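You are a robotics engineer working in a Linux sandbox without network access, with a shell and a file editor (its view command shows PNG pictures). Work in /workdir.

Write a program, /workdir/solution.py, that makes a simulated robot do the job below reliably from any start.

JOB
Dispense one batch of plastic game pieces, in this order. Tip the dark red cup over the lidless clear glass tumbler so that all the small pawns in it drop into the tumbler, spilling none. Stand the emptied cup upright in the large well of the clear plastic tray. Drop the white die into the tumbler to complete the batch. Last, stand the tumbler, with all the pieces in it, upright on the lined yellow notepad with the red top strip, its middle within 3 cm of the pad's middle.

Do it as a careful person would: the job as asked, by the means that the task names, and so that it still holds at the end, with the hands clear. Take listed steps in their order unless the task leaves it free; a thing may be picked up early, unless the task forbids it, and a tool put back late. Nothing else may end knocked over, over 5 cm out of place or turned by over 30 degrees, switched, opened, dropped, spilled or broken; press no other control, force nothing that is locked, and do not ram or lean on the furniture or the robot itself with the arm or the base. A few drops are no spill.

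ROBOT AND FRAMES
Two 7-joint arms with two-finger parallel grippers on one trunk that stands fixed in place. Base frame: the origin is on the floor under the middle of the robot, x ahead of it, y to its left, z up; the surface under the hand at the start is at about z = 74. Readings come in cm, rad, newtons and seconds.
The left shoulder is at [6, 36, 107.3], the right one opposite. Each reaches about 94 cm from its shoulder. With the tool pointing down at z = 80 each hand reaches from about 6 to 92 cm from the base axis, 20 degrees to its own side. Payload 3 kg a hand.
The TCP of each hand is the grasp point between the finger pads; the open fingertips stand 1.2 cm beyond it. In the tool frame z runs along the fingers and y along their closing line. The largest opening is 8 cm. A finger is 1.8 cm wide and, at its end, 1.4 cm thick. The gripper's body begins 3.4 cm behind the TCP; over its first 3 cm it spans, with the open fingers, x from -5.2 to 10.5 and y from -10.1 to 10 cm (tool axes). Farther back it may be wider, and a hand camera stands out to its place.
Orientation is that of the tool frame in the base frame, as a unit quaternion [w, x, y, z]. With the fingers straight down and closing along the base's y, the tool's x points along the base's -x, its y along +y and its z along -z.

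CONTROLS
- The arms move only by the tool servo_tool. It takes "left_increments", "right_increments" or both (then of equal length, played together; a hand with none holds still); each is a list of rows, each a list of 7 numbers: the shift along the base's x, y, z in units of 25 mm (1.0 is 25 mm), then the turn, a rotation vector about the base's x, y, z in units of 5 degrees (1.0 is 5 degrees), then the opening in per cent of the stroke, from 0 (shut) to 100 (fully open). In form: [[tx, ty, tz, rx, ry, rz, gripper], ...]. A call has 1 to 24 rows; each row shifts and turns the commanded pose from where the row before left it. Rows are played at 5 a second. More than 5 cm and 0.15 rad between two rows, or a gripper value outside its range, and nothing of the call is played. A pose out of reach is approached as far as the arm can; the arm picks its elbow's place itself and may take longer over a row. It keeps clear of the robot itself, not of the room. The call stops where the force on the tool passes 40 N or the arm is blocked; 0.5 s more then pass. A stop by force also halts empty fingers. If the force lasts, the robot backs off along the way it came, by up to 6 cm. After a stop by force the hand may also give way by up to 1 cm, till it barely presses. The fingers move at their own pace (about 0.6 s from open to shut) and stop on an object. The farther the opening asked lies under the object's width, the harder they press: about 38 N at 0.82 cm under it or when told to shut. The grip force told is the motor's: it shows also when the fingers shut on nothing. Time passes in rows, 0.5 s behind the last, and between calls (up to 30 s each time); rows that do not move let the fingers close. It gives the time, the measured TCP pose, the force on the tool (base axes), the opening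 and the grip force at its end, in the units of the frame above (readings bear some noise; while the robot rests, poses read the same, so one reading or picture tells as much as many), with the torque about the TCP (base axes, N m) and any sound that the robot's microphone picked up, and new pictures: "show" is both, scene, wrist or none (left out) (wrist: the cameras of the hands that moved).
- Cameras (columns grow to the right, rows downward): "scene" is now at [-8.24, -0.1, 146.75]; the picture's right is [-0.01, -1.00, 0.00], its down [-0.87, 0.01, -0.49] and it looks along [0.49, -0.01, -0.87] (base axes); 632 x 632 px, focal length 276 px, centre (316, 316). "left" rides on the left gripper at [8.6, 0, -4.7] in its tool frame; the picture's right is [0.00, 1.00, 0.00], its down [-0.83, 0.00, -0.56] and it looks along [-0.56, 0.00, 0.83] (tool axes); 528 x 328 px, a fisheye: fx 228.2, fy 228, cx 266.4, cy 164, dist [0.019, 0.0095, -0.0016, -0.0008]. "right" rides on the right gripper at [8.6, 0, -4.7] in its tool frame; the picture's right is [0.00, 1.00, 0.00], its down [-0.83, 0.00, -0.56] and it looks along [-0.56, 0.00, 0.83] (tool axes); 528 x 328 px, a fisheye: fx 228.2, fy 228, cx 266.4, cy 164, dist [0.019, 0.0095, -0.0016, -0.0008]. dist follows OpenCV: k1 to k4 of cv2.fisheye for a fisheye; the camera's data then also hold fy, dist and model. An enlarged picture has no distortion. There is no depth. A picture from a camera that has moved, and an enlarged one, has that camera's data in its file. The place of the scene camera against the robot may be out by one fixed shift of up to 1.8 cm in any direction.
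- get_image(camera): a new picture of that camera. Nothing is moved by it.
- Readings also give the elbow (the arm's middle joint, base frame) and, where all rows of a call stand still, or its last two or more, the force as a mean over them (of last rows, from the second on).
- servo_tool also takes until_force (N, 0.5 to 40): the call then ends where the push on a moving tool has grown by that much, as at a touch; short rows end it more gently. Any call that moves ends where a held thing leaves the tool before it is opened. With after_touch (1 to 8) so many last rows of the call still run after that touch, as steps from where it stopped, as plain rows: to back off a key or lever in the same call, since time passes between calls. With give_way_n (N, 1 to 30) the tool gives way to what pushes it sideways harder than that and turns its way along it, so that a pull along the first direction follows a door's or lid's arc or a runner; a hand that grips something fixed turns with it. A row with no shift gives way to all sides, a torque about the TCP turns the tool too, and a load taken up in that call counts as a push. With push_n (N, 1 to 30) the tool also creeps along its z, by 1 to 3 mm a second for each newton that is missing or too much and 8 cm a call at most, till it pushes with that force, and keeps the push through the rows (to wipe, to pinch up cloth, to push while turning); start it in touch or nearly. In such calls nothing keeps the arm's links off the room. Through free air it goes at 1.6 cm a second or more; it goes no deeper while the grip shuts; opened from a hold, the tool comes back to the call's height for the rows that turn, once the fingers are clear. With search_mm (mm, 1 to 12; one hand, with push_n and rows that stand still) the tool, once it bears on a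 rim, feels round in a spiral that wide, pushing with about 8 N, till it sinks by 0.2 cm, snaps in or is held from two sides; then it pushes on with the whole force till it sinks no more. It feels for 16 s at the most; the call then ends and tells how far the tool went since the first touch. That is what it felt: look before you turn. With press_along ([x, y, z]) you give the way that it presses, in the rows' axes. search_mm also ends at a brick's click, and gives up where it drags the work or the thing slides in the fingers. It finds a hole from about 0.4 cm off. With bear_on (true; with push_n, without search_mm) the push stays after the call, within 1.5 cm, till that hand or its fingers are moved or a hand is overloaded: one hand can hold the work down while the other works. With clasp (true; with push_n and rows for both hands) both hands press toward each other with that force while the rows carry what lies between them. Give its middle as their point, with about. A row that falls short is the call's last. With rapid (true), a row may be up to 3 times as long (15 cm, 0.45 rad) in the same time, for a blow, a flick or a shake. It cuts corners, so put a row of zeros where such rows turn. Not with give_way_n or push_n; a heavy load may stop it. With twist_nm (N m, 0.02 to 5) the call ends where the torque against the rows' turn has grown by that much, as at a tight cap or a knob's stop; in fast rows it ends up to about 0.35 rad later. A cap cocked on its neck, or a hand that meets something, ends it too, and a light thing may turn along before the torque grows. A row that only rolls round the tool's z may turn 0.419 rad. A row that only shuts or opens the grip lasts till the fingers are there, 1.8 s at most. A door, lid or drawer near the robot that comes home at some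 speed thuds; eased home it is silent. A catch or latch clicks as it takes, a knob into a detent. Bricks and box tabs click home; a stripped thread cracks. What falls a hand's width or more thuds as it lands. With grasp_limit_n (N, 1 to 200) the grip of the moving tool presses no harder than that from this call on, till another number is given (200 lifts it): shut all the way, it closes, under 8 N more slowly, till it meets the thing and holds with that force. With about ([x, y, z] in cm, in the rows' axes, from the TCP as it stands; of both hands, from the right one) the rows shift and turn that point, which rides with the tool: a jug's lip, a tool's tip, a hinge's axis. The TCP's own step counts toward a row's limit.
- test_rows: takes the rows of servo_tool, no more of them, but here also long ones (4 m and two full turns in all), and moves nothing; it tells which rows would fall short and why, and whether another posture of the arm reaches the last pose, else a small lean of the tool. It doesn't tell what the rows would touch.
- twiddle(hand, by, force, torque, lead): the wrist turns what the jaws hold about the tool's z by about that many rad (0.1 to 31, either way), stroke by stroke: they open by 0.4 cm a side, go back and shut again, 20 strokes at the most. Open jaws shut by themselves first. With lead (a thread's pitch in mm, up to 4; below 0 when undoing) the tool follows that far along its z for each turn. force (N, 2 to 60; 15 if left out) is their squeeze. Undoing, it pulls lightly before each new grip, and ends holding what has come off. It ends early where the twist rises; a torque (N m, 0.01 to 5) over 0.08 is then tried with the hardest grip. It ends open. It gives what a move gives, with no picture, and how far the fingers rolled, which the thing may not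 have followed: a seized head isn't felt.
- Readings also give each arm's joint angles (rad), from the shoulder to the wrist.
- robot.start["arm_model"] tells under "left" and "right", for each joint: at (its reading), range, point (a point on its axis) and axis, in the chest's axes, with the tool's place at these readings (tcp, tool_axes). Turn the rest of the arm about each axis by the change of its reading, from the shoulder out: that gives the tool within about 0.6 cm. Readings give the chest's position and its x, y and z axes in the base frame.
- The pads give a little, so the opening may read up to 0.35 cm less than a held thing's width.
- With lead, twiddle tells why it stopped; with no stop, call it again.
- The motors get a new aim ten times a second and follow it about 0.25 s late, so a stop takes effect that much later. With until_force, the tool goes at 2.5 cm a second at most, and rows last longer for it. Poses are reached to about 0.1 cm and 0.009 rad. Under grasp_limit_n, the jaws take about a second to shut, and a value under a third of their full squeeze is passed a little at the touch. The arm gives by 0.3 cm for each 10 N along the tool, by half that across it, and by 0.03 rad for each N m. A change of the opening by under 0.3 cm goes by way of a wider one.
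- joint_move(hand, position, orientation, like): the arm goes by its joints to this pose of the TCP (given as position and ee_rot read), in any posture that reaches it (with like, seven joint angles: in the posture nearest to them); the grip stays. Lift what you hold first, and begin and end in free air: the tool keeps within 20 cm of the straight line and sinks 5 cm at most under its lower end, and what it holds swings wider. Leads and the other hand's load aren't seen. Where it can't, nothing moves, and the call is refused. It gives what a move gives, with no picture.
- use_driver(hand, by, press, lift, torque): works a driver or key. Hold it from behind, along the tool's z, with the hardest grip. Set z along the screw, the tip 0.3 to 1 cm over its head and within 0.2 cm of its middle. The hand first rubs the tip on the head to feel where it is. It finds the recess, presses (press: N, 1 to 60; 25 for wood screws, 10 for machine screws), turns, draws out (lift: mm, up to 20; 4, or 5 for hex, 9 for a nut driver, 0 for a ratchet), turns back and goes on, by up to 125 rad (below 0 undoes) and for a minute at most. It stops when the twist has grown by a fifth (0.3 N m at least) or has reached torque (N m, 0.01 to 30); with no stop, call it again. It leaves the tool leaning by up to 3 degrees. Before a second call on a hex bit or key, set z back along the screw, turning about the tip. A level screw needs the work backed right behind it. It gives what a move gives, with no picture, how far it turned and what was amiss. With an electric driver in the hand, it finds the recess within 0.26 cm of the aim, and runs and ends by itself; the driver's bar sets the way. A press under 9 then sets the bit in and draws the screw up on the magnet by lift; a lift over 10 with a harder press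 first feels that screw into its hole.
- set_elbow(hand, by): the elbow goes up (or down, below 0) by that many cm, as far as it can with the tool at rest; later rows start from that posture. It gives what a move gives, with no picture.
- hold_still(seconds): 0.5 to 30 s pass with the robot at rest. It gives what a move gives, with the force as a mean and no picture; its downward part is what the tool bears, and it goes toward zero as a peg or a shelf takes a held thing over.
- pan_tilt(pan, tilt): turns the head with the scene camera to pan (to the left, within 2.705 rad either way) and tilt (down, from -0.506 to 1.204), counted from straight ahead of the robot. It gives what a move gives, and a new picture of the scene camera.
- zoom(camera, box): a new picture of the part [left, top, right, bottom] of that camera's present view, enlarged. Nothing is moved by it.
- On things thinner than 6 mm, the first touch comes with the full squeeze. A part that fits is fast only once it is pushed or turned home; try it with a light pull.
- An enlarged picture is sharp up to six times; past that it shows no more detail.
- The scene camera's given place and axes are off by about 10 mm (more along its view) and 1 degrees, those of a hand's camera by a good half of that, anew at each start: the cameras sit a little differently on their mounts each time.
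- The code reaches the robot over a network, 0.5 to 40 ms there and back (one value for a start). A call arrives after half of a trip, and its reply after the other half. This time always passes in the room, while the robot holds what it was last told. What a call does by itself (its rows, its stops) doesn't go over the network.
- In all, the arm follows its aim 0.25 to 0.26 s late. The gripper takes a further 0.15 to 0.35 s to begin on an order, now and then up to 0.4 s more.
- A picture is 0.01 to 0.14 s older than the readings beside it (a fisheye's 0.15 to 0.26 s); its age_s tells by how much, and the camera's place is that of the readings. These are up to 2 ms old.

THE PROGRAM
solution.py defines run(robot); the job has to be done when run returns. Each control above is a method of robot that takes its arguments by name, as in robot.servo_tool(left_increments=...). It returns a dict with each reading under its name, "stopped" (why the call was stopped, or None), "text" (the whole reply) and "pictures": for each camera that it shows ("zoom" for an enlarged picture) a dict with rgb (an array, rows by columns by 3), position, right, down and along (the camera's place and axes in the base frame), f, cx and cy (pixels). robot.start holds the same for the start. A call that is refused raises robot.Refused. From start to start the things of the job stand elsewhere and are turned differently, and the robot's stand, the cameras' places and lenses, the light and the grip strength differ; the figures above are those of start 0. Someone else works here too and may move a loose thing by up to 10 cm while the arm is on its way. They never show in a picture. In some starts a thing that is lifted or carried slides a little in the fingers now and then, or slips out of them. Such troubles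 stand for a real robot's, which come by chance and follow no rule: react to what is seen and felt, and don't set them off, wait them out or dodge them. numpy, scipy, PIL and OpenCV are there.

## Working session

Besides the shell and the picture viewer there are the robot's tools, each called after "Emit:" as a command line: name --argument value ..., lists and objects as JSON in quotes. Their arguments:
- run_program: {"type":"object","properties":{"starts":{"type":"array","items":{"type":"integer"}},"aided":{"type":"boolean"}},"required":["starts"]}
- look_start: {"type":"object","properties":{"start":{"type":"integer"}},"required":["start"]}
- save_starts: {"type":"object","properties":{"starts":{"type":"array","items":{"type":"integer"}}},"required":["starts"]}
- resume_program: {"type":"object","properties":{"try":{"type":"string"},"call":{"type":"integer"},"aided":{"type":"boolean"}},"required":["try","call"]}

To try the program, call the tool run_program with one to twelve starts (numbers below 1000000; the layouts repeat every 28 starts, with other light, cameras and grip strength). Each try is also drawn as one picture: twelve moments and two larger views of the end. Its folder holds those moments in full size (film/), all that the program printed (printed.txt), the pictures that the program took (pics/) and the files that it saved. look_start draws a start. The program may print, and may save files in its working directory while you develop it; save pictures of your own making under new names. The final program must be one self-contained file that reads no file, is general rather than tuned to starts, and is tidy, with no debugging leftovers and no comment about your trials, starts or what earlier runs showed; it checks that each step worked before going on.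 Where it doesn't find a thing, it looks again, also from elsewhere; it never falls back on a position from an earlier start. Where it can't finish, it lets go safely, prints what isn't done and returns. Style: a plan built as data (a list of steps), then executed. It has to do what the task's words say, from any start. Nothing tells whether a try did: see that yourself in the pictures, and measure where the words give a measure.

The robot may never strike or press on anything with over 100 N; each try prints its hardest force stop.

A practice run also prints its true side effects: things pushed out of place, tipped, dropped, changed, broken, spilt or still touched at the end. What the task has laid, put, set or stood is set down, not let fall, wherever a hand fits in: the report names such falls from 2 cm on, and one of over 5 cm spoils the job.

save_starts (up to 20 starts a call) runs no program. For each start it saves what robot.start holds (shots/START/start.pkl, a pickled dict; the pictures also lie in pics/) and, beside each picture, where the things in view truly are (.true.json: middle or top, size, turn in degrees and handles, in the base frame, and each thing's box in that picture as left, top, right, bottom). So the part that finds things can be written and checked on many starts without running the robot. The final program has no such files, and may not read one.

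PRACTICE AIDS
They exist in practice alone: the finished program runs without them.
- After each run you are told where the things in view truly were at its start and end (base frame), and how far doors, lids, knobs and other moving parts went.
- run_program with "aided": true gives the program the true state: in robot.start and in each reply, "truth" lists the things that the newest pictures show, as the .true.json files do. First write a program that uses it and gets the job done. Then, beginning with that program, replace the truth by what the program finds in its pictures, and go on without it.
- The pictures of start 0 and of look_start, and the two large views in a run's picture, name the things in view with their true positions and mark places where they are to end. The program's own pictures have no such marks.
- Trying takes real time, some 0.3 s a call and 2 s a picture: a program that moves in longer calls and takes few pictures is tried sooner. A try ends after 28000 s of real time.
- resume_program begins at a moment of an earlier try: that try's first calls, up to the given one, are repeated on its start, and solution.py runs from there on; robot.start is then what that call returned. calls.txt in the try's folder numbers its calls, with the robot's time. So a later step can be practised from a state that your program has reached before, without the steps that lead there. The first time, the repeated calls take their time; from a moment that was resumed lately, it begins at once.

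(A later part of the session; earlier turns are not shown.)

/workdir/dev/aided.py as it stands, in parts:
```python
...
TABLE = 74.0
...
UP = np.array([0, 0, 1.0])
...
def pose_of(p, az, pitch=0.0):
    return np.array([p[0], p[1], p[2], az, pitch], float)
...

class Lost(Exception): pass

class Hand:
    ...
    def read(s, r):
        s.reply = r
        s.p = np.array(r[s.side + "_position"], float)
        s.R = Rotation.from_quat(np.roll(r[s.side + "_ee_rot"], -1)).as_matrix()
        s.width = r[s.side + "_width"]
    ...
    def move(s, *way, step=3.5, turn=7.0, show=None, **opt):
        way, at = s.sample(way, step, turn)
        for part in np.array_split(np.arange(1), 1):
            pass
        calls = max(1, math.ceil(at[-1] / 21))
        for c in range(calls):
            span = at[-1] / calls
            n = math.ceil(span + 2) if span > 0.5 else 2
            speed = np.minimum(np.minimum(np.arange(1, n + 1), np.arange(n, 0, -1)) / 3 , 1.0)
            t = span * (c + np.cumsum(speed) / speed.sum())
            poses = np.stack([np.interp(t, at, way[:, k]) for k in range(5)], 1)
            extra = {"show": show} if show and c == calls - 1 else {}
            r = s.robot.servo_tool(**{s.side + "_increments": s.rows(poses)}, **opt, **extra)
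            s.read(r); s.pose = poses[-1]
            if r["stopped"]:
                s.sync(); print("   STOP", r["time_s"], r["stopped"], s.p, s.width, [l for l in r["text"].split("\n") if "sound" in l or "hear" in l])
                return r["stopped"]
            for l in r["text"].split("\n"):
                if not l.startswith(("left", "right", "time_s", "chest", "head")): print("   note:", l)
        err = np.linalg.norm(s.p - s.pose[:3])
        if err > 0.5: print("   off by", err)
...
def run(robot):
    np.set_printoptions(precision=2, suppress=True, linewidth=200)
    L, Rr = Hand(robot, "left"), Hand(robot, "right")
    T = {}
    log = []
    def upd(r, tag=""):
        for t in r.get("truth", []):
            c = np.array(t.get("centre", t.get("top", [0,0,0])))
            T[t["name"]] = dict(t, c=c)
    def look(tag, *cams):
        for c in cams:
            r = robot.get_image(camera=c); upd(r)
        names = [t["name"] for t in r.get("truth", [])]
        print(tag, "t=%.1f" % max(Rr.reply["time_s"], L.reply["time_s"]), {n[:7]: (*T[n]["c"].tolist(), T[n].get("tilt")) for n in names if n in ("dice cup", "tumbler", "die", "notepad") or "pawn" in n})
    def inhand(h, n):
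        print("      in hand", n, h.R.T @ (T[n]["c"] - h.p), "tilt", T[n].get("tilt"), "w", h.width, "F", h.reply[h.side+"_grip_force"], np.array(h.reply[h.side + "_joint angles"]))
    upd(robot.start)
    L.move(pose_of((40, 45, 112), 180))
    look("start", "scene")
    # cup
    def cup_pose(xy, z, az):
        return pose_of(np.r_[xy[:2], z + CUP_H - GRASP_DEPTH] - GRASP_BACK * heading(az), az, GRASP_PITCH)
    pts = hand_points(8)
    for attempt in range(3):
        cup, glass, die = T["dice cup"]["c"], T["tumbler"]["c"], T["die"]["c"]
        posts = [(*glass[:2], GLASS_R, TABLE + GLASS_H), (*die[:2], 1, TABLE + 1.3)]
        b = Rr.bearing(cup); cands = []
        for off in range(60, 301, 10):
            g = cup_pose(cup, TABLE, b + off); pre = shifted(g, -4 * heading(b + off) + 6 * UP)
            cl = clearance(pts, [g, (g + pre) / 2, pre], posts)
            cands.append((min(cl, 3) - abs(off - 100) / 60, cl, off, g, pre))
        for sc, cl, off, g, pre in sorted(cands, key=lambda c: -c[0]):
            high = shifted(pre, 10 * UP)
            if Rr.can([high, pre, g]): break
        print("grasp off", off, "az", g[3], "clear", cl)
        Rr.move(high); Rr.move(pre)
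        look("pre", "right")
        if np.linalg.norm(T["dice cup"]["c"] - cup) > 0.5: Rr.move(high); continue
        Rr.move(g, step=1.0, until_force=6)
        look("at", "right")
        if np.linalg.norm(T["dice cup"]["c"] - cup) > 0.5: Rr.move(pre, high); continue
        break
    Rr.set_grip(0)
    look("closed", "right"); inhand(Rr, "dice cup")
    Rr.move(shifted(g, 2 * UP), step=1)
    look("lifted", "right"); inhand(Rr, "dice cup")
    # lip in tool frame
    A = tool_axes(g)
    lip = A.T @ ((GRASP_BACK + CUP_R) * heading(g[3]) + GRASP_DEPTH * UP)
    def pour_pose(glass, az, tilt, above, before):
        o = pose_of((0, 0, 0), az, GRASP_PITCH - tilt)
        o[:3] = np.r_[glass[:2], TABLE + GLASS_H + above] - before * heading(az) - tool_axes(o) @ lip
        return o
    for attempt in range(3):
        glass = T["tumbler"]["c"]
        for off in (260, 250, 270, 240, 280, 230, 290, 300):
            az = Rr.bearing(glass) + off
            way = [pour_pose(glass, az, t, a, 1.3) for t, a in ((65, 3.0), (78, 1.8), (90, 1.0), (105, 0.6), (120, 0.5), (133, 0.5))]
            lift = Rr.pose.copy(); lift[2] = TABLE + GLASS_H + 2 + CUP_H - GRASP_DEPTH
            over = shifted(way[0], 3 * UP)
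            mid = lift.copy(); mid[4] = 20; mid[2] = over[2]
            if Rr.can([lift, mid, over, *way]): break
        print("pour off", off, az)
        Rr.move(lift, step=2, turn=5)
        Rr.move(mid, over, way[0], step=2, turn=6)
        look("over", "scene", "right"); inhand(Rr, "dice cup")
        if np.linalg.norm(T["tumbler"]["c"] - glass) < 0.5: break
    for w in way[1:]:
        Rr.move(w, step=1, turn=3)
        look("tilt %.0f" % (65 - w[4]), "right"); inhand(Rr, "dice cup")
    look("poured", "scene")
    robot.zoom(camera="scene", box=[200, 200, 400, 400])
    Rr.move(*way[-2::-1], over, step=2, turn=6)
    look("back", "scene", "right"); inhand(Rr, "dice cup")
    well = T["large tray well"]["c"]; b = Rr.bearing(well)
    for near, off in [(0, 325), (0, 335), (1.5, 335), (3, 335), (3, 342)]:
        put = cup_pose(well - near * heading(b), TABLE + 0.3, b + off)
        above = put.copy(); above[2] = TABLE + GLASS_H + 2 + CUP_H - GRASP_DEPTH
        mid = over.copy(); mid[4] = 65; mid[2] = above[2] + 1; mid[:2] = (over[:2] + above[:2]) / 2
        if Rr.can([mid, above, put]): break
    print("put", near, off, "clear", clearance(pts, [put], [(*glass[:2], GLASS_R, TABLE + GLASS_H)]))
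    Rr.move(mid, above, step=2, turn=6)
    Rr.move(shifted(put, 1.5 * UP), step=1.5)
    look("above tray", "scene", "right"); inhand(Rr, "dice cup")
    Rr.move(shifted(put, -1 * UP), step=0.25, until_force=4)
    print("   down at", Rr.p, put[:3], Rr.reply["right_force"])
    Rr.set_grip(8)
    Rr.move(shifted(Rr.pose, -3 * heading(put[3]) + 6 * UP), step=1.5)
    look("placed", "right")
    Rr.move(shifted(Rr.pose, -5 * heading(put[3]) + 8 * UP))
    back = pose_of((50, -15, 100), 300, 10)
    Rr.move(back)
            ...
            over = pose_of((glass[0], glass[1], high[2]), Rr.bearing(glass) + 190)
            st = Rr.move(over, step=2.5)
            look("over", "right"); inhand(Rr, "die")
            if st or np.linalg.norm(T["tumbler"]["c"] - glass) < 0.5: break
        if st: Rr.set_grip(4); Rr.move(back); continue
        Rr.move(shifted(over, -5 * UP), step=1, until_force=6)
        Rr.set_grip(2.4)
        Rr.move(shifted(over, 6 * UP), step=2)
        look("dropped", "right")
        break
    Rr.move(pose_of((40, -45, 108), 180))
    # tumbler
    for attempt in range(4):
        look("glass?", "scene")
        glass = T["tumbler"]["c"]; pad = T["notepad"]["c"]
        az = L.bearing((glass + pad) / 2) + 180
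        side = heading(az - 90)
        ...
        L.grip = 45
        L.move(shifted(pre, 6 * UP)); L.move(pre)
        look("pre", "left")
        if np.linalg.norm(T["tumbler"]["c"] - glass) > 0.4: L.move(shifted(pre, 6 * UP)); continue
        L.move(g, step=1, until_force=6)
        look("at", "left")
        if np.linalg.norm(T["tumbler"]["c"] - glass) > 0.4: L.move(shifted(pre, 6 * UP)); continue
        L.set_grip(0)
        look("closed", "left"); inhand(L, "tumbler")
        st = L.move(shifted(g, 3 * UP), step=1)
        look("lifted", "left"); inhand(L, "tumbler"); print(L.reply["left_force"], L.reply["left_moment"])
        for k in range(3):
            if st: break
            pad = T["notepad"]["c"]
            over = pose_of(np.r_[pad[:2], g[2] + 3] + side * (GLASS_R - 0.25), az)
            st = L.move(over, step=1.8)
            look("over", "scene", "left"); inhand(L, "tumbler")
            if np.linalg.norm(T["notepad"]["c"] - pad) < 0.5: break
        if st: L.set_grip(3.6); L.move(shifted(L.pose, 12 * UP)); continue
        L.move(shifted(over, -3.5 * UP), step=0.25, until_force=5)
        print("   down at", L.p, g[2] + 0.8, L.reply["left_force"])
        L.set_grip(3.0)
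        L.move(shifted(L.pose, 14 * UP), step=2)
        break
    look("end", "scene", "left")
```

View /tmp/m.png

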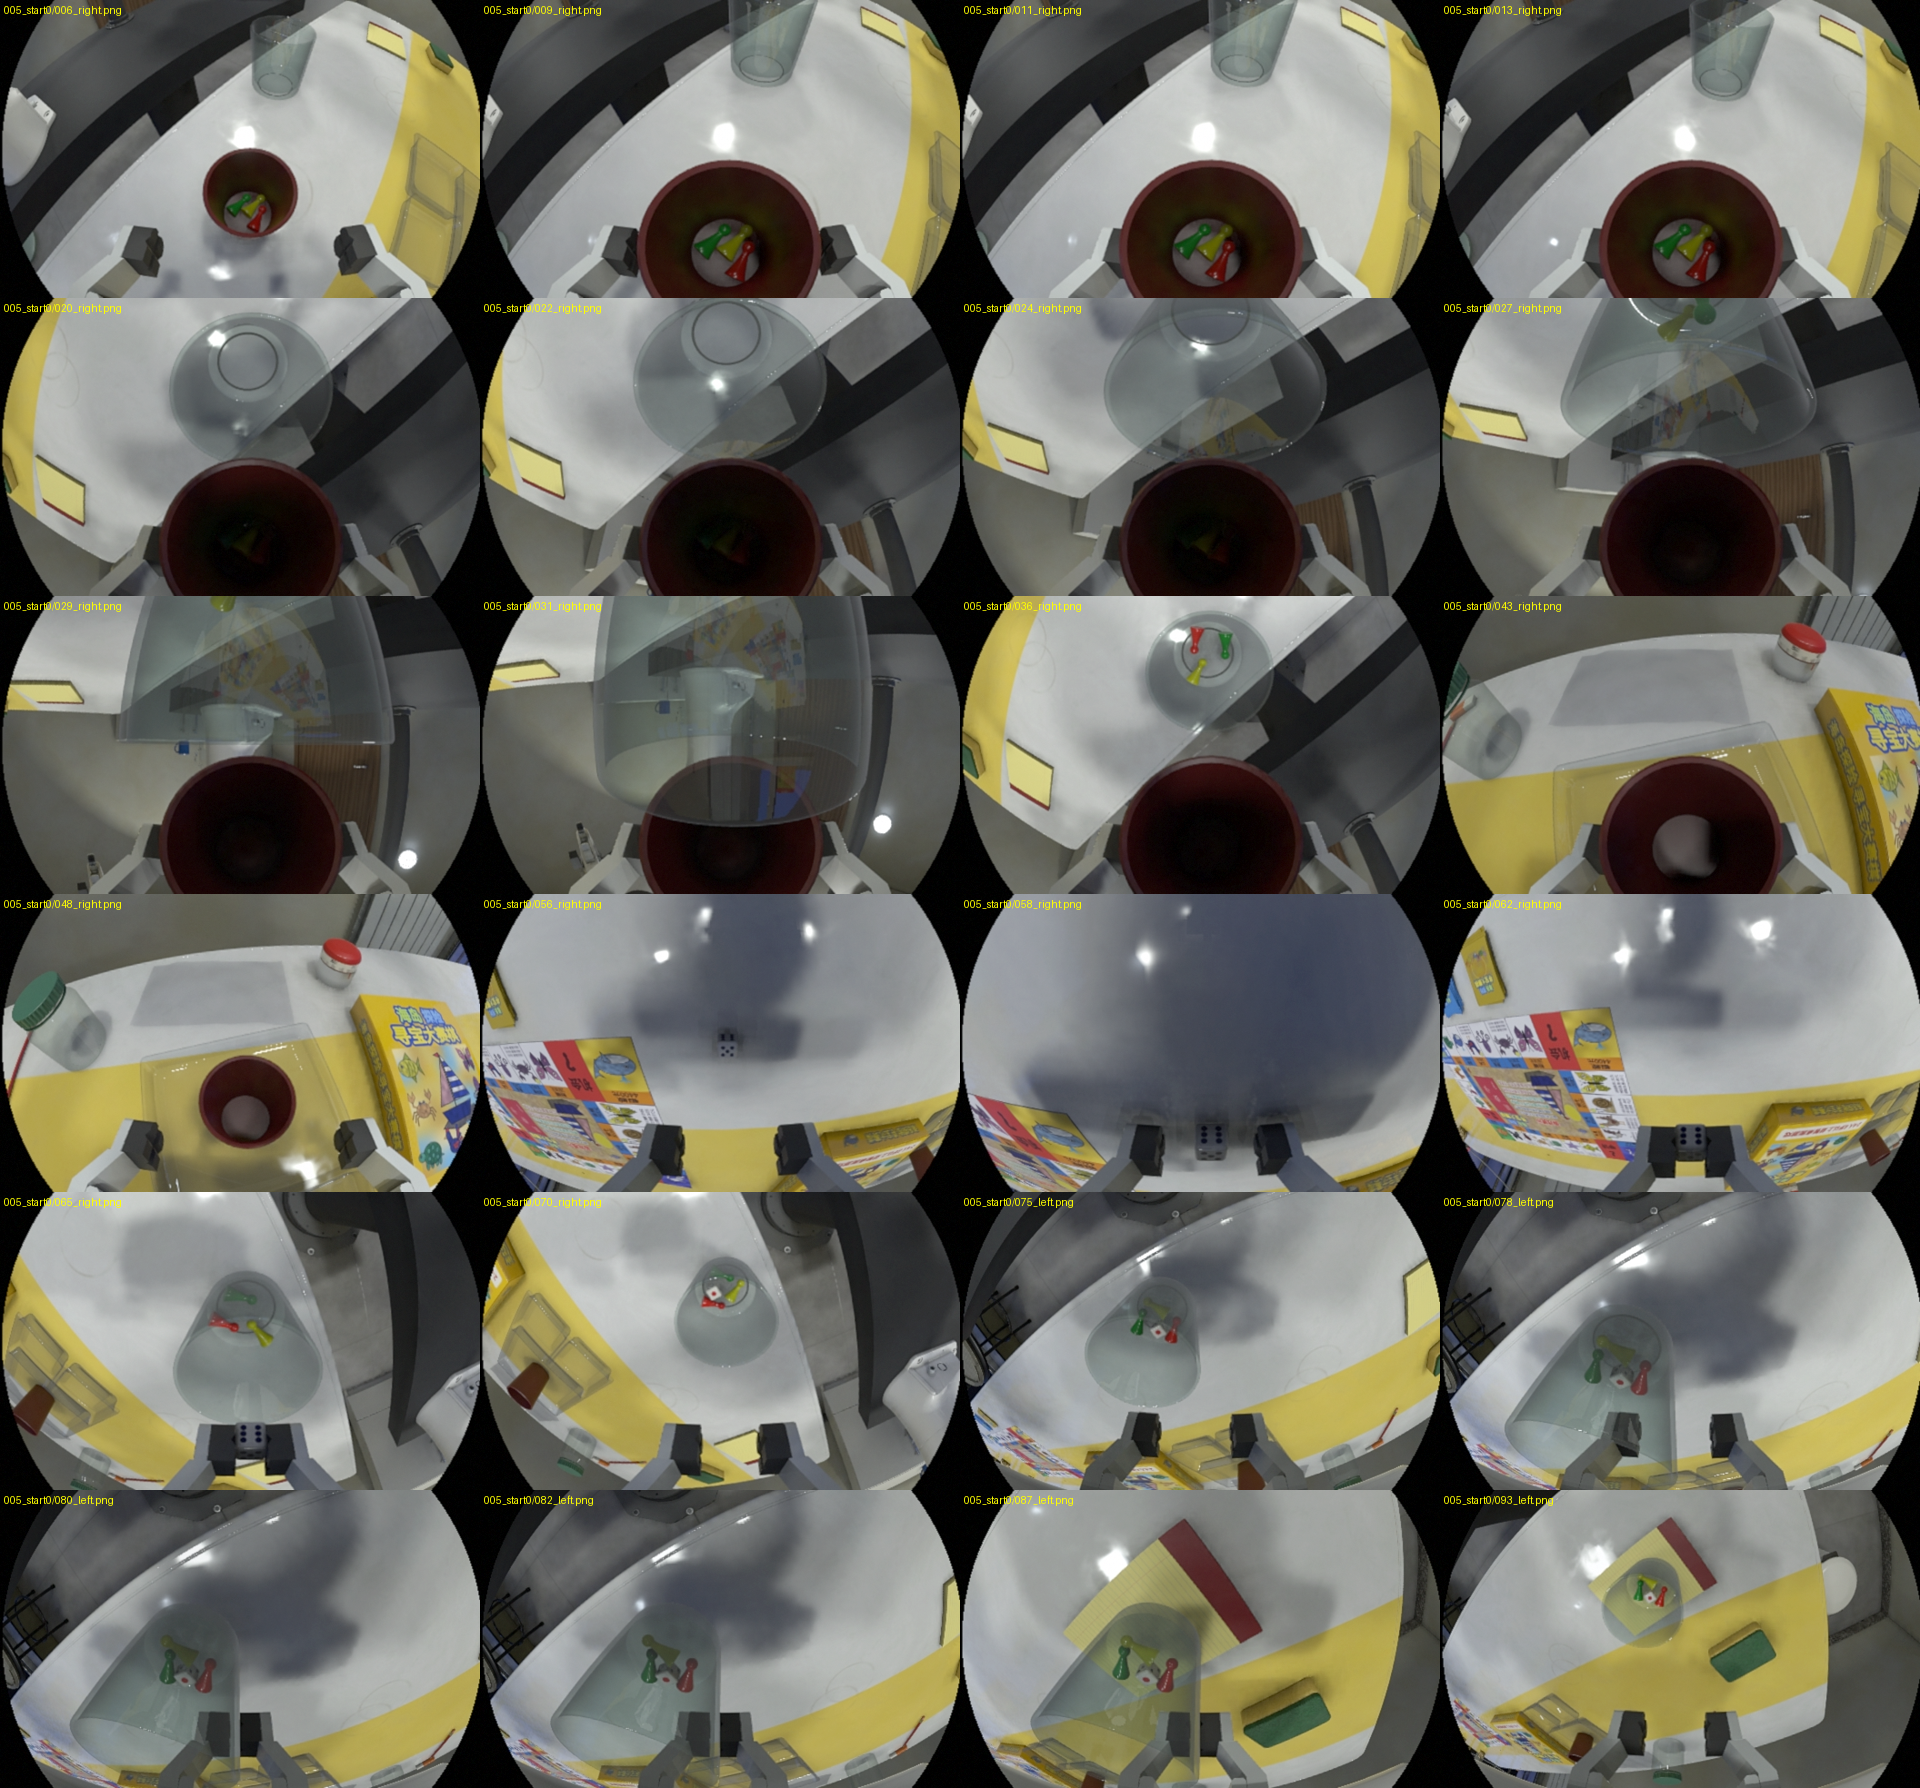

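```bash
cd /workdir; df -h . | tail -1; python3 - <<'E'
s=open('dev/aided.py').read()
s=s.replace('''    def look(tag, *cams):
        for c in cams:
            r = robot.get_image(camera=c); upd(r)
''','''    import cv2
    def keep(tag, cam, r):
        p = dict(r["pictures"]["zoom" if "zoom" in r["pictures"] else cam]); p["rgb"] = cv2.imencode(".png", p["rgb"])[1]
        log.append(dict(tag=tag, cam=cam, pic=p, truth={k: dict(v) for k, v in T.items()}, L=(L.p, L.R, L.width), R=(Rr.p, Rr.R, Rr.width)))
        pickle.dump(log, open("log.pkl", "wb"))
    def proj(p, X):
        d=np.asarray(X,float)-p['position']
        x,y,z=d@p['right'],d@p['down'],d@p['along']
        if p.get('model')=='fisheye':
            r=np.hypot(x,y); th=np.arctan2(r,z); k=p['dist']
            td=th*(1+k[0]*th**2+k[1]*th**4+k[2]*th**6+k[3]*th**8)
            return np.array([p['cx']+p['f']*td*x/r,p['cy']+p['fy']*td*y/r])
        return np.array([p['cx']+p['f']*x/z,p['cy']+p['f']*y/z])
    last = {}
    def zoom(tag, cam, X, half):
        p = last[cam]; u = proj(p, X); h = half * p["f"] / np.linalg.norm(X - p["position"])
        H, W = p["rgb"].shape[:2]
        r = robot.zoom(camera=cam, box=[int(max(0, u[0] - h)), int(max(0, u[1] - h)), int(min(W, u[0] + h)), int(min(H, u[1] + h))]); upd(r); keep(tag, cam, r)
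    def look(tag, *cams):
        robot.hold_still(seconds=0.5)
        for c in cams:
            r = robot.get_image(camera=c); upd(r); keep(tag, c, r); last[c] = r["pictures"][c]
''')
s=s.replace('''        print(tag, "t=%.1f" % max(Rr.reply["time_s"], L.reply["time_s"]), {n[:7]: (*T[n]["c"].tolist(), T[n].get("tilt")) for n in names if n in ("dice cup", "tumbler", "die", "notepad") or "pawn" in n})''',
'''        now = {n: (*T[n]["c"].tolist(), T[n].get("tilt")) for n in T if n in ("dice cup", "tumbler", "die", "notepad", "large tray well") or "pawn" in n}
        print(tag, "t=%.1f" % max(Rr.reply["time_s"], L.reply["time_s"]), {n[:5]: v for n, v in now.items() if n not in shown or math.dist(shown[n][:3], v[:3]) > 0.3})
        shown.update(now)''')
s=s.replace("    log = []\n","    log = []; shown = {}\n")
s=s.replace('''    L.move(pose_of((40, 45, 112), 180))
    look("start", "scene")
''','''    for c in ("left", "right", "scene"): keep("start", c, dict(pictures={c: robot.start["pictures"][c]}))
    robot.pan_tilt(pan=0, tilt=0.95)
    Rr.move(pose_of((40, -48, 112), 180))
    for p in [((58, 12, 102), 180, 0), ((55, 5, 100), 100, 0), ((55, 8, 98), 200, 40)]:
        L.move(pose_of(*p)); look("cal", "left")
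    L.move(pose_of((38, 48, 112), 180))
    look("scene", "scene")
    for c in [(42, -38), (42, 0), (42, 38), (75, -18), (75, 18)]: zoom("tile", "scene", np.r_[c, TABLE], 26)
    zoom("die", "scene", T["die"]["c"], 8)
    for p in [((58, -25, 102), 180, 0), ((58, -25, 100), 280, 0), ((62, -12, 98), 290, 45), ((48, -22, 98), 140, 45)]:
        if p[1] == 140: Rr.move(pose_of((55, -20, 100), 215, 20), pose_of(*p))
        else: Rr.move(pose_of(*p))
        look("cal", "right")
''')
s=s.replace('''    for w in way[1:]:
        Rr.move(w, step=1, turn=3)
        look("tilt %.0f" % (65 - w[4]), "right"); inhand(Rr, "dice cup")
    look("poured", "scene")
    robot.zoom(camera="scene", box=[200, 200, 400, 400])
''','''    Rr.move(*way[1:], step=1, turn=2.6)
    look("poured", "right"); inhand(Rr, "dice cup")
''')
s=s.replace('(120, 0.5), (133, 0.5))','(116, 0.5), (127, 0.5))')
s=s.replace('look("over", "scene", "right"); inhand(Rr, "dice cup")','look("over", "right"); inhand(Rr, "dice cup")')
s=s.replace('look("back", "scene", "right")','look("back", "right")')
s=s.replace('''    Rr.move(mid, above, step=2, turn=6)
''','''    Rr.move(mid, above, step=2, turn=6)
    look("high tray", "right"); inhand(Rr, "dice cup")
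''')
s=s.replace('look("above tray", "scene", "right")','look("above tray", "right")')
s=s.replace('''        look("pre", "right")
        if np.linalg.norm(T["die"]''','''        look("diepre", "right"); zoom("diepre", "right", die, 5)
        if np.linalg.norm(T["die"]''')
s=s.replace('''        look("at", "right")
        if np.linalg.norm(T["die"]''','''        look("dieat", "right")
        if np.linalg.norm(T["die"]''')
s=s.replace('''        look("dropped", "right")''','''        look("dropped", "right"); zoom("dropped", "right", glass - 3 * UP, 6)''')
s=s.replace('''        look("closed", "left"); inhand(L, "tumbler")\n''','')
s=s.replace('''    look("closed", "right"); inhand(Rr, "dice cup")\n''','')
s=s.replace('look("over", "scene", "left")','look("overpad", "left")')
s=s.replace('''    look("end", "scene", "left")''','''    look("end", "left"); zoom("end", "left", T["tumbler"]["c"] - 3 * UP, 6)
    print("." * 2500)''')
s=s.replace('print("   STOP", r["time_s"], r["stopped"]','print("   STOP", r["time_s"], r["stopped"][:140]')
open('dev/aided.py','w').write(s)
E
cp dev/aided.py solution.py
```

```text
/dev/vda        252G  1.5G   80G   2% /
```

Emit:
run_program --starts '[2,11,17,21,22,27]' --aided true

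```text
start 2: the program ran to its end; ended at 165 s after 120 calls; force stops 0; side effects: none; picture: runs/006_start2/film.png
truly, at the start (base frame, cm): dice cup middle [52.0, -22.0, 77.8], turned -90.0 degrees; tumbler middle [48.2, -5.0, 78.6], turned 24.0 degrees; yellow pawn middle [52.1, -21.0, 74.9], turned -95.0 degrees; red pawn middle [53.1, -21.8, 74.9], turned 1.0 degrees; large tray well top [84.0, -8.1, 74.3], turned -85.0 degrees; die middle [60.3, -39.4, 74.6], turned -42.0 degrees; notepad middle [42.5, 32.7, 74.4], turned -2.0 degrees
truly, at the end (base frame, cm): dice cup middle [83.9, -8.1, 78.2], turned 137.0 degrees; tumbler middle [42.7, 32.9, 79.4], turned 24.0 degrees; green pawn middle [44.4, 31.2, 76.5], turned -35.0 degrees; yellow pawn middle [41.5, 33.6, 76.9], turned 125.0 degrees; red pawn middle [42.1, 34.6, 76.5], turned 45.0 degrees; large tray well top [84.0, -8.1, 74.3], turned -85.0 degrees; die middle [43.8, 33.7, 76.6], turned -166.0 degrees; notepad middle [42.5, 32.7, 74.4], turned -2.0 degrees; sponge middle [72.0, 40.0, 75.6]
truly, parts that move: game box lid turns from 0 (shut) to 150 (open) degrees: -0 at the start, -0 to -0 on the way, -0 at the end; dial turns from 0 (shut) to 355 (open) degrees: 0 at the start, 0 to 0 on the way, 0 at the end
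................................................................................................................................................................................................................................................................................................................................................................................................................................................................................................................................................................................................................................................................................................................................................................................................................................................................................................................................................................................................................................................................................................................................................................................................................................................................................................................................................................................................................................................................................................................................................................................................................................................................................................................................................................................................................................................................................................................................................................................................................................................................................................................................................................................................................................................................................................................................................................................................................................................................................................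...................................................................................................

start 11: the program ran to its end; ended at 163 s after 120 calls; force stops 0; side effects: none; picture: runs/006_start11/film.png
truly, at the start (base frame, cm): dice cup middle [47.0, -7.0, 77.8], turned -90.0 degrees; tumbler middle [37.2, -9.9, 78.6], turned 152.0 degrees; green pawn middle [45.9, -6.7, 74.9], turned -18.0 degrees; yellow pawn middle [47.1, -6.0, 74.9], turned -95.0 degrees; large tray well top [79.0, 6.9, 74.3], turned -85.0 degrees; die middle [44.9, -19.9, 74.6], turned 61.0 degrees; notepad middle [46.2, 25.2, 74.4], turned -72.0 degrees; clear game tray middle [74.0, 6.5, 75.3], turned -85.0 degrees; jar lid middle [91.0, 28.0, 84.4], turned -90.0 degrees
truly, at the end (base frame, cm): dice cup middle [79.1, 7.0, 78.2], turned 110.0 degrees; tumbler middle [46.5, 25.6, 79.4], turned 154.0 degrees; green pawn middle [44.6, 25.5, 76.5], turned -155.0 degrees; yellow pawn middle [45.2, 23.8, 76.5], turned 41.0 degrees; red pawn middle [44.2, 26.8, 77.3], turned -167.0 degrees; large tray well top [79.0, 6.9, 74.3], turned -85.0 degrees; die middle [47.2, 24.2, 76.6], turned -31.0 degrees; notepad middle [46.2, 25.2, 74.4], turned -72.0 degrees; yellow-backed silver whale card middle [40.3, -59.6, 74.6], its own corners [[36.7, -57.3, 74.6], [37.0, -62.3, 74.6], [44.0, -62.0, 74.6], [43.7, -57.0, 74.6]], 100% lying open; yellow-backed golden moth card middle [40.1, -59.7, 74.4], its own corners [[36.4, -57.3, 74.4], [36.7, -62.3, 74.4], [43.7, -62.0, 74.4], [43.4, -57.0, 74.4]], 100% lying open; yellow-backed sand crab card middle [39.8, -59.9, 74.2], its own corners [[36.1, -57.5, 74.2], [36.4, -62.5, 74.2], [43.4, -62.2, 74.2],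 [43.1, -57.2, 74.2]], 100% lying open; yellow-backed turtle card middle [39.6, -60.1, 74.1], its own corners [[35.6, -58.3, 74.1], [36.6, -63.2, 74.1], [43.5, -61.8, 74.1], [42.5, -56.9, 74.1]], 100% lying open; yellow-backed purple crab card middle [39.4, -59.9, 74.0], its own corners [[35.5, -57.9, 74.0], [36.2, -62.8, 74.0], [43.2, -61.8, 74.0], [42.5, -56.9, 74.0]], 100% lying open; yellow-backed starfish card middle [40.7, -60.3, 74.2], its own corners [[37.2, -57.6, 74.2], [37.1, -62.6, 74.2], [44.1, -62.9, 74.2], [44.2, -57.9, 74.2]], 100% lying open; sponge middle [67.0, 55.0, 75.6]; clear game tray middle [74.0, 6.5, 75.3], turned -85.0 degrees
truly, parts that move: game box lid turns from 0 (shut) to 150 (open) degrees: -0 at the start, -0 to -0 on the way, -0 at the end; dial turns from 0 (shut) to 355 (open) degrees: 0 at the start, 0 to 0 on the way, 0 at the end
....................................................................................................................................................................................................................................................................................................................................................................................................................................................................................................................................................................................................................................................................................................................................................................................................................................................................................................................................................................................................................................................................................................................................................................................................................................................................................................................................................................................................................................................................................................................................................................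...............................................................................................................................................................................................................................................................................................................................................................................................................................................................................................................................................................................................................................................................................................................................................................................................................................................................................................................................................................................................................................

start 17: the program ran to its end; ended at 160 s after 120 calls; force stops 0; side effects: none; picture: runs/006_start17/film.png
truly, at the start (base frame, cm): dice cup middle [42.0, -7.0, 77.8], turned -90.0 degrees; tumbler middle [32.0, -5.0, 78.6], turned 143.0 degrees; green pawn middle [40.9, -6.7, 74.9], turned -18.0 degrees; yellow pawn middle [42.1, -6.0, 74.9], turned -95.0 degrees; large tray well top [74.0, 6.9, 74.3], turned -85.0 degrees; die middle [32.0, -14.4, 74.6], turned 5.0 degrees; notepad middle [47.1, 8.4, 74.4], turned -7.0 degrees; game box lid middle [69.9, -18.4, 77.7], turned to -0.0 degrees (shut 0.0, open 150.0)
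truly, at the end (base frame, cm): dice cup middle [74.2, 6.9, 78.2], turned 127.0 degrees; tumbler middle [47.6, 8.6, 79.4], turned 144.0 degrees; green pawn middle [46.2, 9.6, 76.5], turned 68.0 degrees; yellow pawn middle [48.2, 7.0, 76.5], turned -68.0 degrees; red pawn middle [47.9, 10.4, 76.5], turned -7.0 degrees; large tray well top [74.0, 6.9, 74.3], turned -85.0 degrees; die middle [46.9, 8.5, 76.6], turned -23.0 degrees; notepad middle [47.1, 8.4, 74.4], turned -7.0 degrees; clear game tray middle [69.0, 6.5, 75.3], turned -85.0 degrees; yellow-backed silver whale card middle [35.3, -59.7, 74.6], its own corners [[31.7, -57.3, 74.6], [32.0, -62.3, 74.6], [39.0, -62.0, 74.6], [38.7, -57.0, 74.6]], 100% lying open; yellow-backed golden moth card middle [35.0, -59.7, 74.4], its own corners [[31.4, -57.3, 74.4], [31.7, -62.3, 74.4], [38.7, -62.0, 74.4], [38.4, -57.0, 74.4]], 100% lying open; yellow-backed night moth card middle [34.9, -59.7, 74.3], its own corners [[31.2, -57.5, 74.3], [31.7, -62.5, 74.3], [38.7, -61.8, 74.3], [38.2, -56.8, 74.3]], 100% lying open; yellow-backed speckled hen card middle [35.1, -60.0, 74.4], its own corners [[31.6, -57.5, 74.4], [31.7, -62.5, 74.4], [38.7, -62.4, 74.4], [38.6, -57.4, 74.4]], 100% lying open; yellow-backed sand crab card middle [34.7, -59.9, 74.2], its own corners [[31.1, -57.5, 74.2], [31.4, -62.5, 74.2], [38.4, -62.2, 74.2], [38.1, -57.2, 74.2]], 100% lying open; yellow-backed starfish card middle [35.6, -60.3, 74.2], its own corners [[32.2, -57.6, 74.2], [32.1, -62.6, 74.2], [39.0, -62.9, 74.2], [39.2, -57.9, 74.2]], 100% lying open; yellow-backed turtle card middle [34.5, -60.1, 74.1], its own corners [[30.6, -58.3, 74.1], [31.6, -63.2, 74.1], [38.5, -61.8, 74.1], [37.4, -56.9, 74.1]], 100% lying open
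truly, parts that move: game box lid turns from 0 (shut) to 150 (open) degrees: -0 at the start, -0 to -0 on the way, -0 at the end; dial turns from 0 (shut) to 355 (open) degrees: 0 at the start, 0 to 0 on the way, 0 at the end
...........................................................................................................................................................................................................................................................................................................................................................................................................................................................................................................................................................................................................................................................................................................................................................................................................................................................................................................................................................................................................................................................................................................................................................................................................................................................................................................................................................................................................................................................................................................................................................................................................................................................................................................................................................................................................................................................................................................................................................................................................................................................................................................................................................................................................................................................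........................................................................................................................................................................................................................................................................................................................................

start 21: the program ran to its end; ended at 160 s after 119 calls; force stops 0; side effects: none; picture: runs/006_start21/film.png
truly, at the start (base frame, cm): dice cup middle [47.0, -12.0, 77.8], turned -90.0 degrees; tumbler middle [53.1, 0.4, 78.6], turned 165.0 degrees; green pawn middle [45.9, -11.7, 74.9], turned -18.0 degrees; yellow pawn middle [47.1, -11.0, 74.9], turned -95.0 degrees; red pawn middle [48.1, -11.8, 74.9], turned 1.0 degrees; large tray well top [79.0, 1.9, 74.3], turned -85.0 degrees; die middle [42.1, -4.6, 74.6], turned 109.0 degrees; notepad middle [48.6, 28.7, 74.4], turned -161.0 degrees; game box lid middle [74.9, -23.4, 77.7], turned to -0.0 degrees (shut 0.0, open 150.0)
truly, at the end (base frame, cm): dice cup middle [79.0, 2.0, 78.2], turned 132.0 degrees; tumbler middle [48.8, 29.0, 79.4], turned 164.0 degrees; green pawn middle [49.3, 26.5, 76.5], turned -70.0 degrees; yellow pawn middle [50.2, 28.8, 76.5], turned 96.0 degrees; red pawn middle [46.3, 28.9, 76.5], turned 180.0 degrees; large tray well top [79.0, 1.9, 74.3], turned -85.0 degrees; die middle [47.9, 29.0, 76.6], turned -139.0 degrees; notepad middle [48.6, 28.7, 74.4], turned -161.0 degrees; sponge middle [67.0, 50.0, 75.6]; yellow-backed silver whale card middle [40.3, -64.7, 74.6], its own corners [[36.7, -62.3, 74.6], [37.0, -67.3, 74.6], [44.0, -67.0, 74.6], [43.7, -62.0, 74.6]], 100% lying open; yellow-backed golden moth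 card middle [40.0, -64.7, 74.4], its own corners [[36.4, -62.3, 74.4], [36.7, -67.3, 74.4], [43.7, -67.0, 74.4], [43.4, -62.0, 74.4]], 100% lying open; yellow-backed night moth card middle [39.9, -64.7, 74.3], its own corners [[36.2, -62.5, 74.3], [36.7, -67.5, 74.3], [43.7, -66.8, 74.3], [43.2, -61.8, 74.3]], 100% lying open; yellow-backed sand crab card middle [39.7, -64.9, 74.2], its own corners [[36.1, -62.5, 74.2], [36.4, -67.5, 74.2], [43.4, -67.2, 74.2], [43.1, -62.2, 74.2]], 100% lying open; yellow-backed purple crab card middle [39.3, -64.9, 74.0], its own corners [[35.5, -62.9, 74.0], [36.2, -67.8, 74.0], [43.2, -66.8, 74.0], [42.5, -61.9, 74.0]], 100% lying open; yellow-backed turtle card middle [39.5, -65.1, 74.1], its own corners [[35.6, -63.3, 74.1], [36.6, -68.2, 74.1], [43.5, -66.8, 74.1], [42.4, -61.9, 74.1]], 100% lying open; yellow-backed starfish card middle [40.6, -65.3, 74.2], its own corners [[37.2, -62.6, 74.2], [37.1, -67.6, 74.2], [44.0, -67.9, 74.2], [44.2, -62.9, 74.2]], 100% lying open
truly, parts that move: game box lid turns from 0 (shut) to 150 (open) degrees: -0 at the start, -0 to -0 on the way, -0 at the end; dial turns from 0 (shut) to 355 (open) degrees: 0 at the start, 0 to 0 on the way, 0 at the end
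................................................................................................................................................................................................................................................................................................................................................................................................................................................................................................................................................................................................................................................................................................................................................................................................................................................................................................................................................................................................................................................................................................................................................................................................................................................................................................................................................................................................................................................................................................................................................................................................................................................................................................................................................................................................................................................................................................................................................................................................................................................................................................................................................................................................................................................................................................................................................................................................................................................................................................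...................................................................................................

start 22: the program ran to its end; ended at 162 s after 119 calls; force stops 0; side effects: none; picture: runs/006_start22/film.png
truly, at the start (base frame, cm): dice cup middle [47.0, -12.0, 77.8], turned -90.0 degrees; tumbler middle [49.0, 19.0, 78.6], turned 74.0 degrees; green pawn middle [45.9, -11.7, 74.9], turned -18.0 degrees; yellow pawn middle [47.1, -11.0, 74.9], turned -95.0 degrees; red pawn middle [48.1, -11.8, 74.9], turned 1.0 degrees; large tray well top [79.0, 1.9, 74.3], turned -85.0 degrees; die middle [34.3, -2.3, 74.6], turned -157.0 degrees; notepad middle [48.1, 34.9, 74.4], turned -114.0 degrees
truly, at the end (base frame, cm): dice cup middle [79.0, 2.0, 78.2], turned 132.0 degrees; tumbler middle [48.1, 35.4, 79.4], turned 77.0 degrees; green pawn middle [50.2, 34.5, 76.5], turned -29.0 degrees; yellow pawn middle [47.4, 33.1, 76.5], turned -103.0 degrees; red pawn middle [45.9, 35.5, 76.5], turned 102.0 degrees; large tray well top [79.0, 1.9, 74.3], turned -85.0 degrees; die middle [46.7, 36.8, 76.6], turned -138.0 degrees; notepad middle [48.1, 34.9, 74.4], turned -114.0 degrees; sponge middle [67.0, 50.0, 75.6]; yellow-backed silver whale card middle [40.3, -64.7, 74.6], its own corners [[36.7, -62.3, 74.6], [37.0, -67.3, 74.6], [44.0, -67.0, 74.6], [43.7, -62.0, 74.6]], 100% lying open; yellow-backed golden moth card middle [40.0, -64.7, 74.4], its own corners [[36.4, -62.3, 74.4], [36.7, -67.3, 74.4], [43.7, -67.0, 74.4], [43.4, -62.0, 74.4]], 100% lying open; yellow-backed night moth card middle [39.9, -64.7, 74.3], its own corners [[36.2, -62.5, 74.3], [36.7, -67.5, 74.3], [43.7, -66.8, 74.3], [43.2, -61.8, 74.3]], 100%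 lying open; yellow-backed sand crab card middle [39.7, -64.9, 74.2], its own corners [[36.1, -62.5, 74.2], [36.4, -67.5, 74.2], [43.4, -67.2, 74.2], [43.1, -62.2, 74.2]], 100% lying open; yellow-backed purple crab card middle [39.3, -64.9, 74.0], its own corners [[35.5, -62.9, 74.0], [36.2, -67.8, 74.0], [43.2, -66.8, 74.0], [42.5, -61.9, 74.0]], 100% lying open; yellow-backed turtle card middle [39.5, -65.1, 74.1], its own corners [[35.6, -63.3, 74.1], [36.6, -68.2, 74.1], [43.5, -66.8, 74.1], [42.4, -61.9, 74.1]], 100% lying open; yellow-backed starfish card middle [40.6, -65.3, 74.2], its own corners [[37.2, -62.6, 74.2], [37.1, -67.6, 74.2], [44.0, -67.9, 74.2], [44.2, -62.9, 74.2]], 100% lying open
truly, parts that move: game box lid turns from 0 (shut) to 150 (open) degrees: -0 at the start, -0 to -0 on the way, -0 at the end; dial turns from 0 (shut) to 355 (open) degrees: 0 at the start, 0 to 0 on the way, 0 at the end
.................................................................................................................................................................................................................................................................................................................................................................................................................................................................................................................................................................................................................................................................................................................................................................................................................................................................................................................................................................................................................................................................................................................................................................................................................................................................................................................................................................................................................................................................................................................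..................................................................................................................................................................................................................................................................................................................................................................................................................................................................................................................................................................................................................................................................................................................................................................................................................................................................................................................................................................................................................................................................................

start 27: the program ran to its end; ended at 160 s after 119 calls; force stops 0; side effects: none; picture: runs/006_start27/film.png
truly, at the start (base frame, cm): dice cup middle [37.0, -7.0, 77.8], turned -90.0 degrees; tumbler middle [40.8, 8.5, 78.6], turned -163.0 degrees; green pawn middle [35.9, -6.7, 74.9], turned -18.0 degrees; yellow pawn middle [37.1, -6.0, 74.9], turned -95.0 degrees; red pawn middle [38.1, -6.8, 74.9], turned 1.0 degrees; large tray well top [69.0, 6.9, 74.3], turned -85.0 degrees; die middle [39.7, -0.8, 74.6], turned -105.0 degrees; notepad middle [32.0, 28.8, 74.4], turned 17.0 degrees; game box lid middle [64.9, -18.4, 77.7], turned to -0.0 degrees (shut 0.0, open 150.0); game box middle [65.5, -18.5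, 75.8], turned -97.0 degrees; clear game tray middle [64.0, 6.5, 75.3], turned -85.0 degrees
truly, at the end (base frame, cm): dice cup middle [69.1, 6.9, 78.2], turned 126.0 degrees; tumbler middle [32.0, 29.4, 79.4], turned -165.0 degrees; green pawn middle [32.9, 27.9, 76.5], turned -83.0 degrees; yellow pawn middle [31.5, 31.5, 76.5], turned 87.0 degrees; red pawn middle [31.1, 27.4, 76.5], turned -146.0 degrees; large tray well top [69.0, 6.9, 74.3], turned -85.0 degrees; die middle [31.4, 29.4, 76.6], turned 173.0 degrees; notepad middle [32.0, 28.8, 74.4], turned 17.0 degrees; yellow-backed silver whale card middle [30.3, -59.6, 74.6], its own corners [[26.7, -57.3, 74.6], [27.0, -62.3, 74.6], [34.0, -62.0, 74.6], [33.7, -57.0, 74.6]], 100% lying open; yellow-backed red crane card middle [30.3, -59.8, 74.5], its own corners [[26.7, -57.4, 74.5], [26.8, -62.4, 74.5], [33.8, -62.1, 74.5], [33.7, -57.1, 74.5]], 100% lying open; yellow-backed golden moth card middle [30.1, -59.7, 74.4], its own corners [[26.4, -57.3, 74.4], [26.7, -62.3, 74.4], [33.7, -62.0, 74.4], [33.4, -57.0, 74.4]], 100% lying open; yellow-backed night moth card middle [30.0, -59.7, 74.3], its own corners [[26.2, -57.5, 74.3], [26.7, -62.5, 74.3], [33.7, -61.8, 74.3], [33.2, -56.8, 74.3]], 100% lying open; yellow-backed speckled hen card middle [30.2, -60.0, 74.4], its own corners [[26.6, -57.5, 74.4], [26.7, -62.5, 74.4], [33.7, -62.4, 74.4], [33.6, -57.4, 74.4]], 100% lying open; yellow-backed starfish card middle [30.7, -60.3, 74.2], its own corners [[27.2, -57.6, 74.2], [27.1, -62.6, 74.2], [34.1, -62.9, 74.2], [34.2, -57.9, 74.2]], 100% lying open; yellow-backed sand crab card middle [29.8, -59.9, 74.2], its own corners [[26.1, -57.5, 74.2], [26.4, -62.5, 74.2], [33.4, -62.2, 74.2], [33.1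, -57.2, 74.2]], 100% lying open; sponge middle [57.0, 55.0, 75.6]
truly, parts that move: game box lid turns from 0 (shut) to 150 (open) degrees: -0 at the start, -0 to -0 on the way, -0 at the end; dial turns from 0 (shut) to 355 (open) degrees: 0 at the start, 0 to 0 on the way, 0 at the end
........................................................................................................................................................................................................................................................................................................................................................................................................................................................................................................................................................................................................................................................................................................................................................................................................................................................................................................................................................................................................................................................................................................................................................................................................................................................................................................................................................................................................................................................................................................................................................................................................................................................................................................................................................................................................................................................................................................................................................................................................................................................................................................................................................................................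...........................................................................................................................................................................................................................................................................................................................................................................................................
```

```bash
cd /workdir; for d in runs/006_start*; do echo == $d; grep -E "grasp off|pour off|^put|^die \[|no:|off by|note:|STOP|in hand tumb" $d/printed.txt | cut -c1-170 | sed 's/stopped in row.*asked;.*\[\(.*\)\] \([0-9.]*\) \[/touch \1 \2 [/' ; grep "in hand dice" $d/printed.txt | cut -c23-55 | tr '\n' '|'; echo; done
```

```text
== runs/006_start11
grasp off 120 az 155.27242144859838 clear 2.99860989839424
pour off 260 299.91377829036537
put 0 325 clear 18.7192061846488
   STOP 92.0 stopped in row 10 (right hand): the force on the tool changed by as much as was asked; the commanded pose now lies on the row's line, as far [78.36  7.05 80.
die [ 44.9 -19.9  75.4 331.    0. ] 2.8596237775239732 0.0
      in hand tumbler [-0.01 -3.49  3.03] tilt 4 w 0.49 F 23.7 [ 0.56  0.39  0.34  2.24 -0.26  0.55  0.43]
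      in hand tumbler [ 0.01 -3.49  3.  ] tilt 3 w 0.49 F 23.9 [-0.02  0.15  0.19  2.62 -0.08  0.38 -0.43]
   STOP 158.2 stopped in row 9 (left hand): the force on the tool changed by as much as was asked; the commanded pose now lies on the row's line, as far a [48.49 28.08 82
 [-1.61 -0.02  1.54] tilt 0 w 6.0| [-1.6   0.08  1.54] tilt 65 w 6.| [-1.6   0.02  1.58] tilt 127 w 6| [-1.66  0.04  1.58] tilt 65 w 6.| [-1.61  0.09  1.5 ] tilt 0 w 6.1| [-1.53 -0.01  1.49] tilt 0 w 6.1|
== runs/006_start17
grasp off 100 az 138.85337434035333 clear 4.034955767065224
pour off 260 310.0131137550358
   note: heard: thud
put 0 325 clear 15.502303978805886
   STOP 92.6 stopped in row 11 (right hand): the force on the tool changed by as much as was asked; the commanded pose now lies on the row's line, as far [73.37  6.96 79.
die [ 32.03 -14.76  75.64 275.   -20.  ] 2.281106562206415 0.0
      in hand tumbler [-0.07 -3.51  2.8 ] tilt 4 w 0.46 F 23.6 [ 0.59  0.25  0.31  2.47 -0.22  0.44  0.3 ]
      in hand tumbler [-0.04 -3.5   2.78] tilt 3 w 0.46 F 24.1 [ 0.28  0.29  0.23  2.38 -0.14  0.48 -0.17]
   STOP 155.3 stopped in row 10 (left hand): the force on the tool changed by as much as was asked; the commanded pose now lies on the row's line, as far  [49.83 11.06 82
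 [-1.64 -0.04  1.48] tilt 0 w 6.0| [-1.66 -0.02  1.44] tilt 65 w 6.| [-1.61 -0.    1.53] tilt 127 w 6| [-1.59 -0.02  1.51] tilt 65 w 6.| [-1.18  0.02  1.3 ] tilt 3 w 5.9| [-1.18  0.07  1.34] tilt 3 w 5.9|
== runs/006_start2
grasp off 100 az 116.92751306414704 clear 6.944507217813009
pour off 260 296.3008979153739
   note: heard: thud, thud
put 0 325 clear 7.3953851613426185
   STOP 91.8 stopped in row 8 (right hand): the force on the tool changed by as much as was asked; the commanded pose now lies on the row's line, as far  [83.35 -7.88 80.
die [ 60.3 -39.4  75.4 228.    0. ] 22.762300331629845 0.0
      in hand tumbler [-0.09 -3.47  2.83] tilt 4 w 0.35 F 42.2 [ 0.49  0.46  0.21  2.1  -0.18  0.61  0.32]
      in hand tumbler [-0.06 -3.51  2.8 ] tilt 3 w 0.35 F 41.8 [-0.04  0.03  0.04  2.78 -0.01  0.32 -0.51]
   STOP 160.3 stopped in row 10 (left hand): the force on the tool changed by as much as was asked; the commanded pose now lies on the row's line, as far  [44.27 35.95 82
 [-1.62  0.06  1.47] tilt 1 w 6.0| [-1.65  0.05  1.46] tilt 65 w 6.| [-1.69  0.03  1.44] tilt 127 w 6| [-1.72 -0.05  1.49] tilt 65 w 6.| [-1.71 -0.    1.5 ] tilt 0 w 6.0| [-1.73 -0.04  1.48] tilt 0 w 6.0|
== runs/006_start21
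grasp off 100 az 130.34324888423959 clear 4.653947627253807
pour off 260 297.6977024473202
put 0 325 clear 2.2224401587689386
   STOP 90.8 stopped in row 9 (right hand): the force on the tool changed by as much as was asked; the commanded pose now lies on the row's line, as far  [78.35  2.09 80.
die [ 42.1  -4.6  75.4 199.    0. ] 2.837697081822392 0.0
      in hand tumbler [ 0.01 -3.55  2.82] tilt 4 w 0.48 F 22.3 [ 0.38  0.47  0.21  2.08 -0.19  0.61  0.27]
      in hand tumbler [-0.04 -3.59  2.86] tilt 3 w 0.48 F 21.8 [-0.05  0.16  0.13  2.58 -0.05  0.4  -0.33]
   STOP 155.0 stopped in row 10 (left hand): the force on the tool changed by as much as was asked; the commanded pose now lies on the row's line, as far  [50.23 31.97 82
 [-1.76 -0.04  1.66] tilt 1 w 6.1| [-1.71 -0.02  1.61] tilt 64 w 6.| [-1.75  0.02  1.71] tilt 126 w 6| [-1.75 -0.03  1.64] tilt 64 w 6.| [-1.7   0.03  1.66] tilt 0 w 6.1| [-1.76 -0.06  1.67] tilt 1 w 6.1|
== runs/006_start22
grasp off 100 az 130.34324888423959 clear 14.655363057461683
pour off 260 311.9810574068298
put 0 325 clear 8.992311696994841
   STOP 92.6 stopped in row 7 (right hand): the force on the tool changed by as much as was asked; the commanded pose now lies on the row's line, as far  [78.4   2.13 80.
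die [ 34.3  -2.3  75.4 203.    0. ] 16.109214470991994 0.0
      in hand tumbler [ 0.01 -3.53  2.72] tilt 4 w 0.5 F 34.2 [ 0.17  0.19  0.11  2.54 -0.09  0.42  0.16]
      in hand tumbler [-0.02 -3.55  2.7 ] tilt 3 w 0.5 F 34.0 [-0.07  0.13  0.01  2.63 -0.01  0.38 -0.26]
   STOP 157.1 stopped in row 11 (left hand): the force on the tool changed by as much as was asked; the commanded pose now lies on the row's line, as far  [48.83 38.59 82
 [-1.79 -0.01  1.62] tilt 0 w 6.1| [-1.85  0.03  1.54] tilt 65 w 6.| [-1.76  0.04  1.6 ] tilt 127 w 6| [-1.82  0.03  1.62] tilt 65 w 6.| [-1.8   0.07  1.6 ] tilt 1 w 6.1| [-1.84  0.01  1.62] tilt 0 w 6.1|
== runs/006_start27
grasp off 100 az 143.0908475670036 clear 3.4021399035582913
pour off 260 311.9737935589627
put 0 325 clear 2.6153530919133625
   STOP 91.9 stopped in row 9 (right hand): the force on the tool changed by as much as was asked; the commanded pose now lies on the row's line, as far  [68.43  6.86 80.
die [ 39.61  -1.15  75.64 255.   -20.  ] 2.1785254513023773 0.0
      in hand tumbler [ 0.04 -3.54  2.8 ] tilt 4 w 0.4 F 37.8 [ 0.34  0.16  0.23  2.6  -0.15  0.39  0.19]
      in hand tumbler [ 0.14 -3.46  2.89] tilt 4 w 0.4 F 37.8 [-0.67 -0.33  1.08  3.03  0.85  0.39 -0.94]
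   STOP 155.1 stopped in row 10 (left hand): the force on the tool changed by as much as was asked; the commanded pose now lies on the row's line, as far  [33.95 32.02 82
 [-1.58 -0.03  1.45] tilt 1 w 5.9| [-1.48 -0.02  1.5 ] tilt 65 w 5.| [-1.5  -0.03  1.47] tilt 127 w 5| [-1.56  0.01  1.47] tilt 65 w 5.| [-1.58 -0.04  1.45] tilt 0 w 5.9| [-1.46 -0.06  1.47] tilt 1 w 5.9|
```

```bash
cd /workdir; sed -i 's/    print("." \* 2500)/    Rr.move(pose_of((45, -20, 100), 270, 20)); robot.pan_tilt(pan=0.9, tilt=0.95)/' dev/aided.py
python3 - <<'E'
s=open('/workdir/dev/aided.py').read()
s=s.replace("class Lost(Exception): pass","""OUT = []
def print(*a):
    OUT.append(" ".join(str(x) for x in a)); open("out.txt", "w").write("\\n".join(OUT) + "\\n")
class Lost(Exception): pass""")
open('/workdir/dev/aided.py','w').write(s)
E
cp dev/aided.py solution.py
```

```text
(no output)
```

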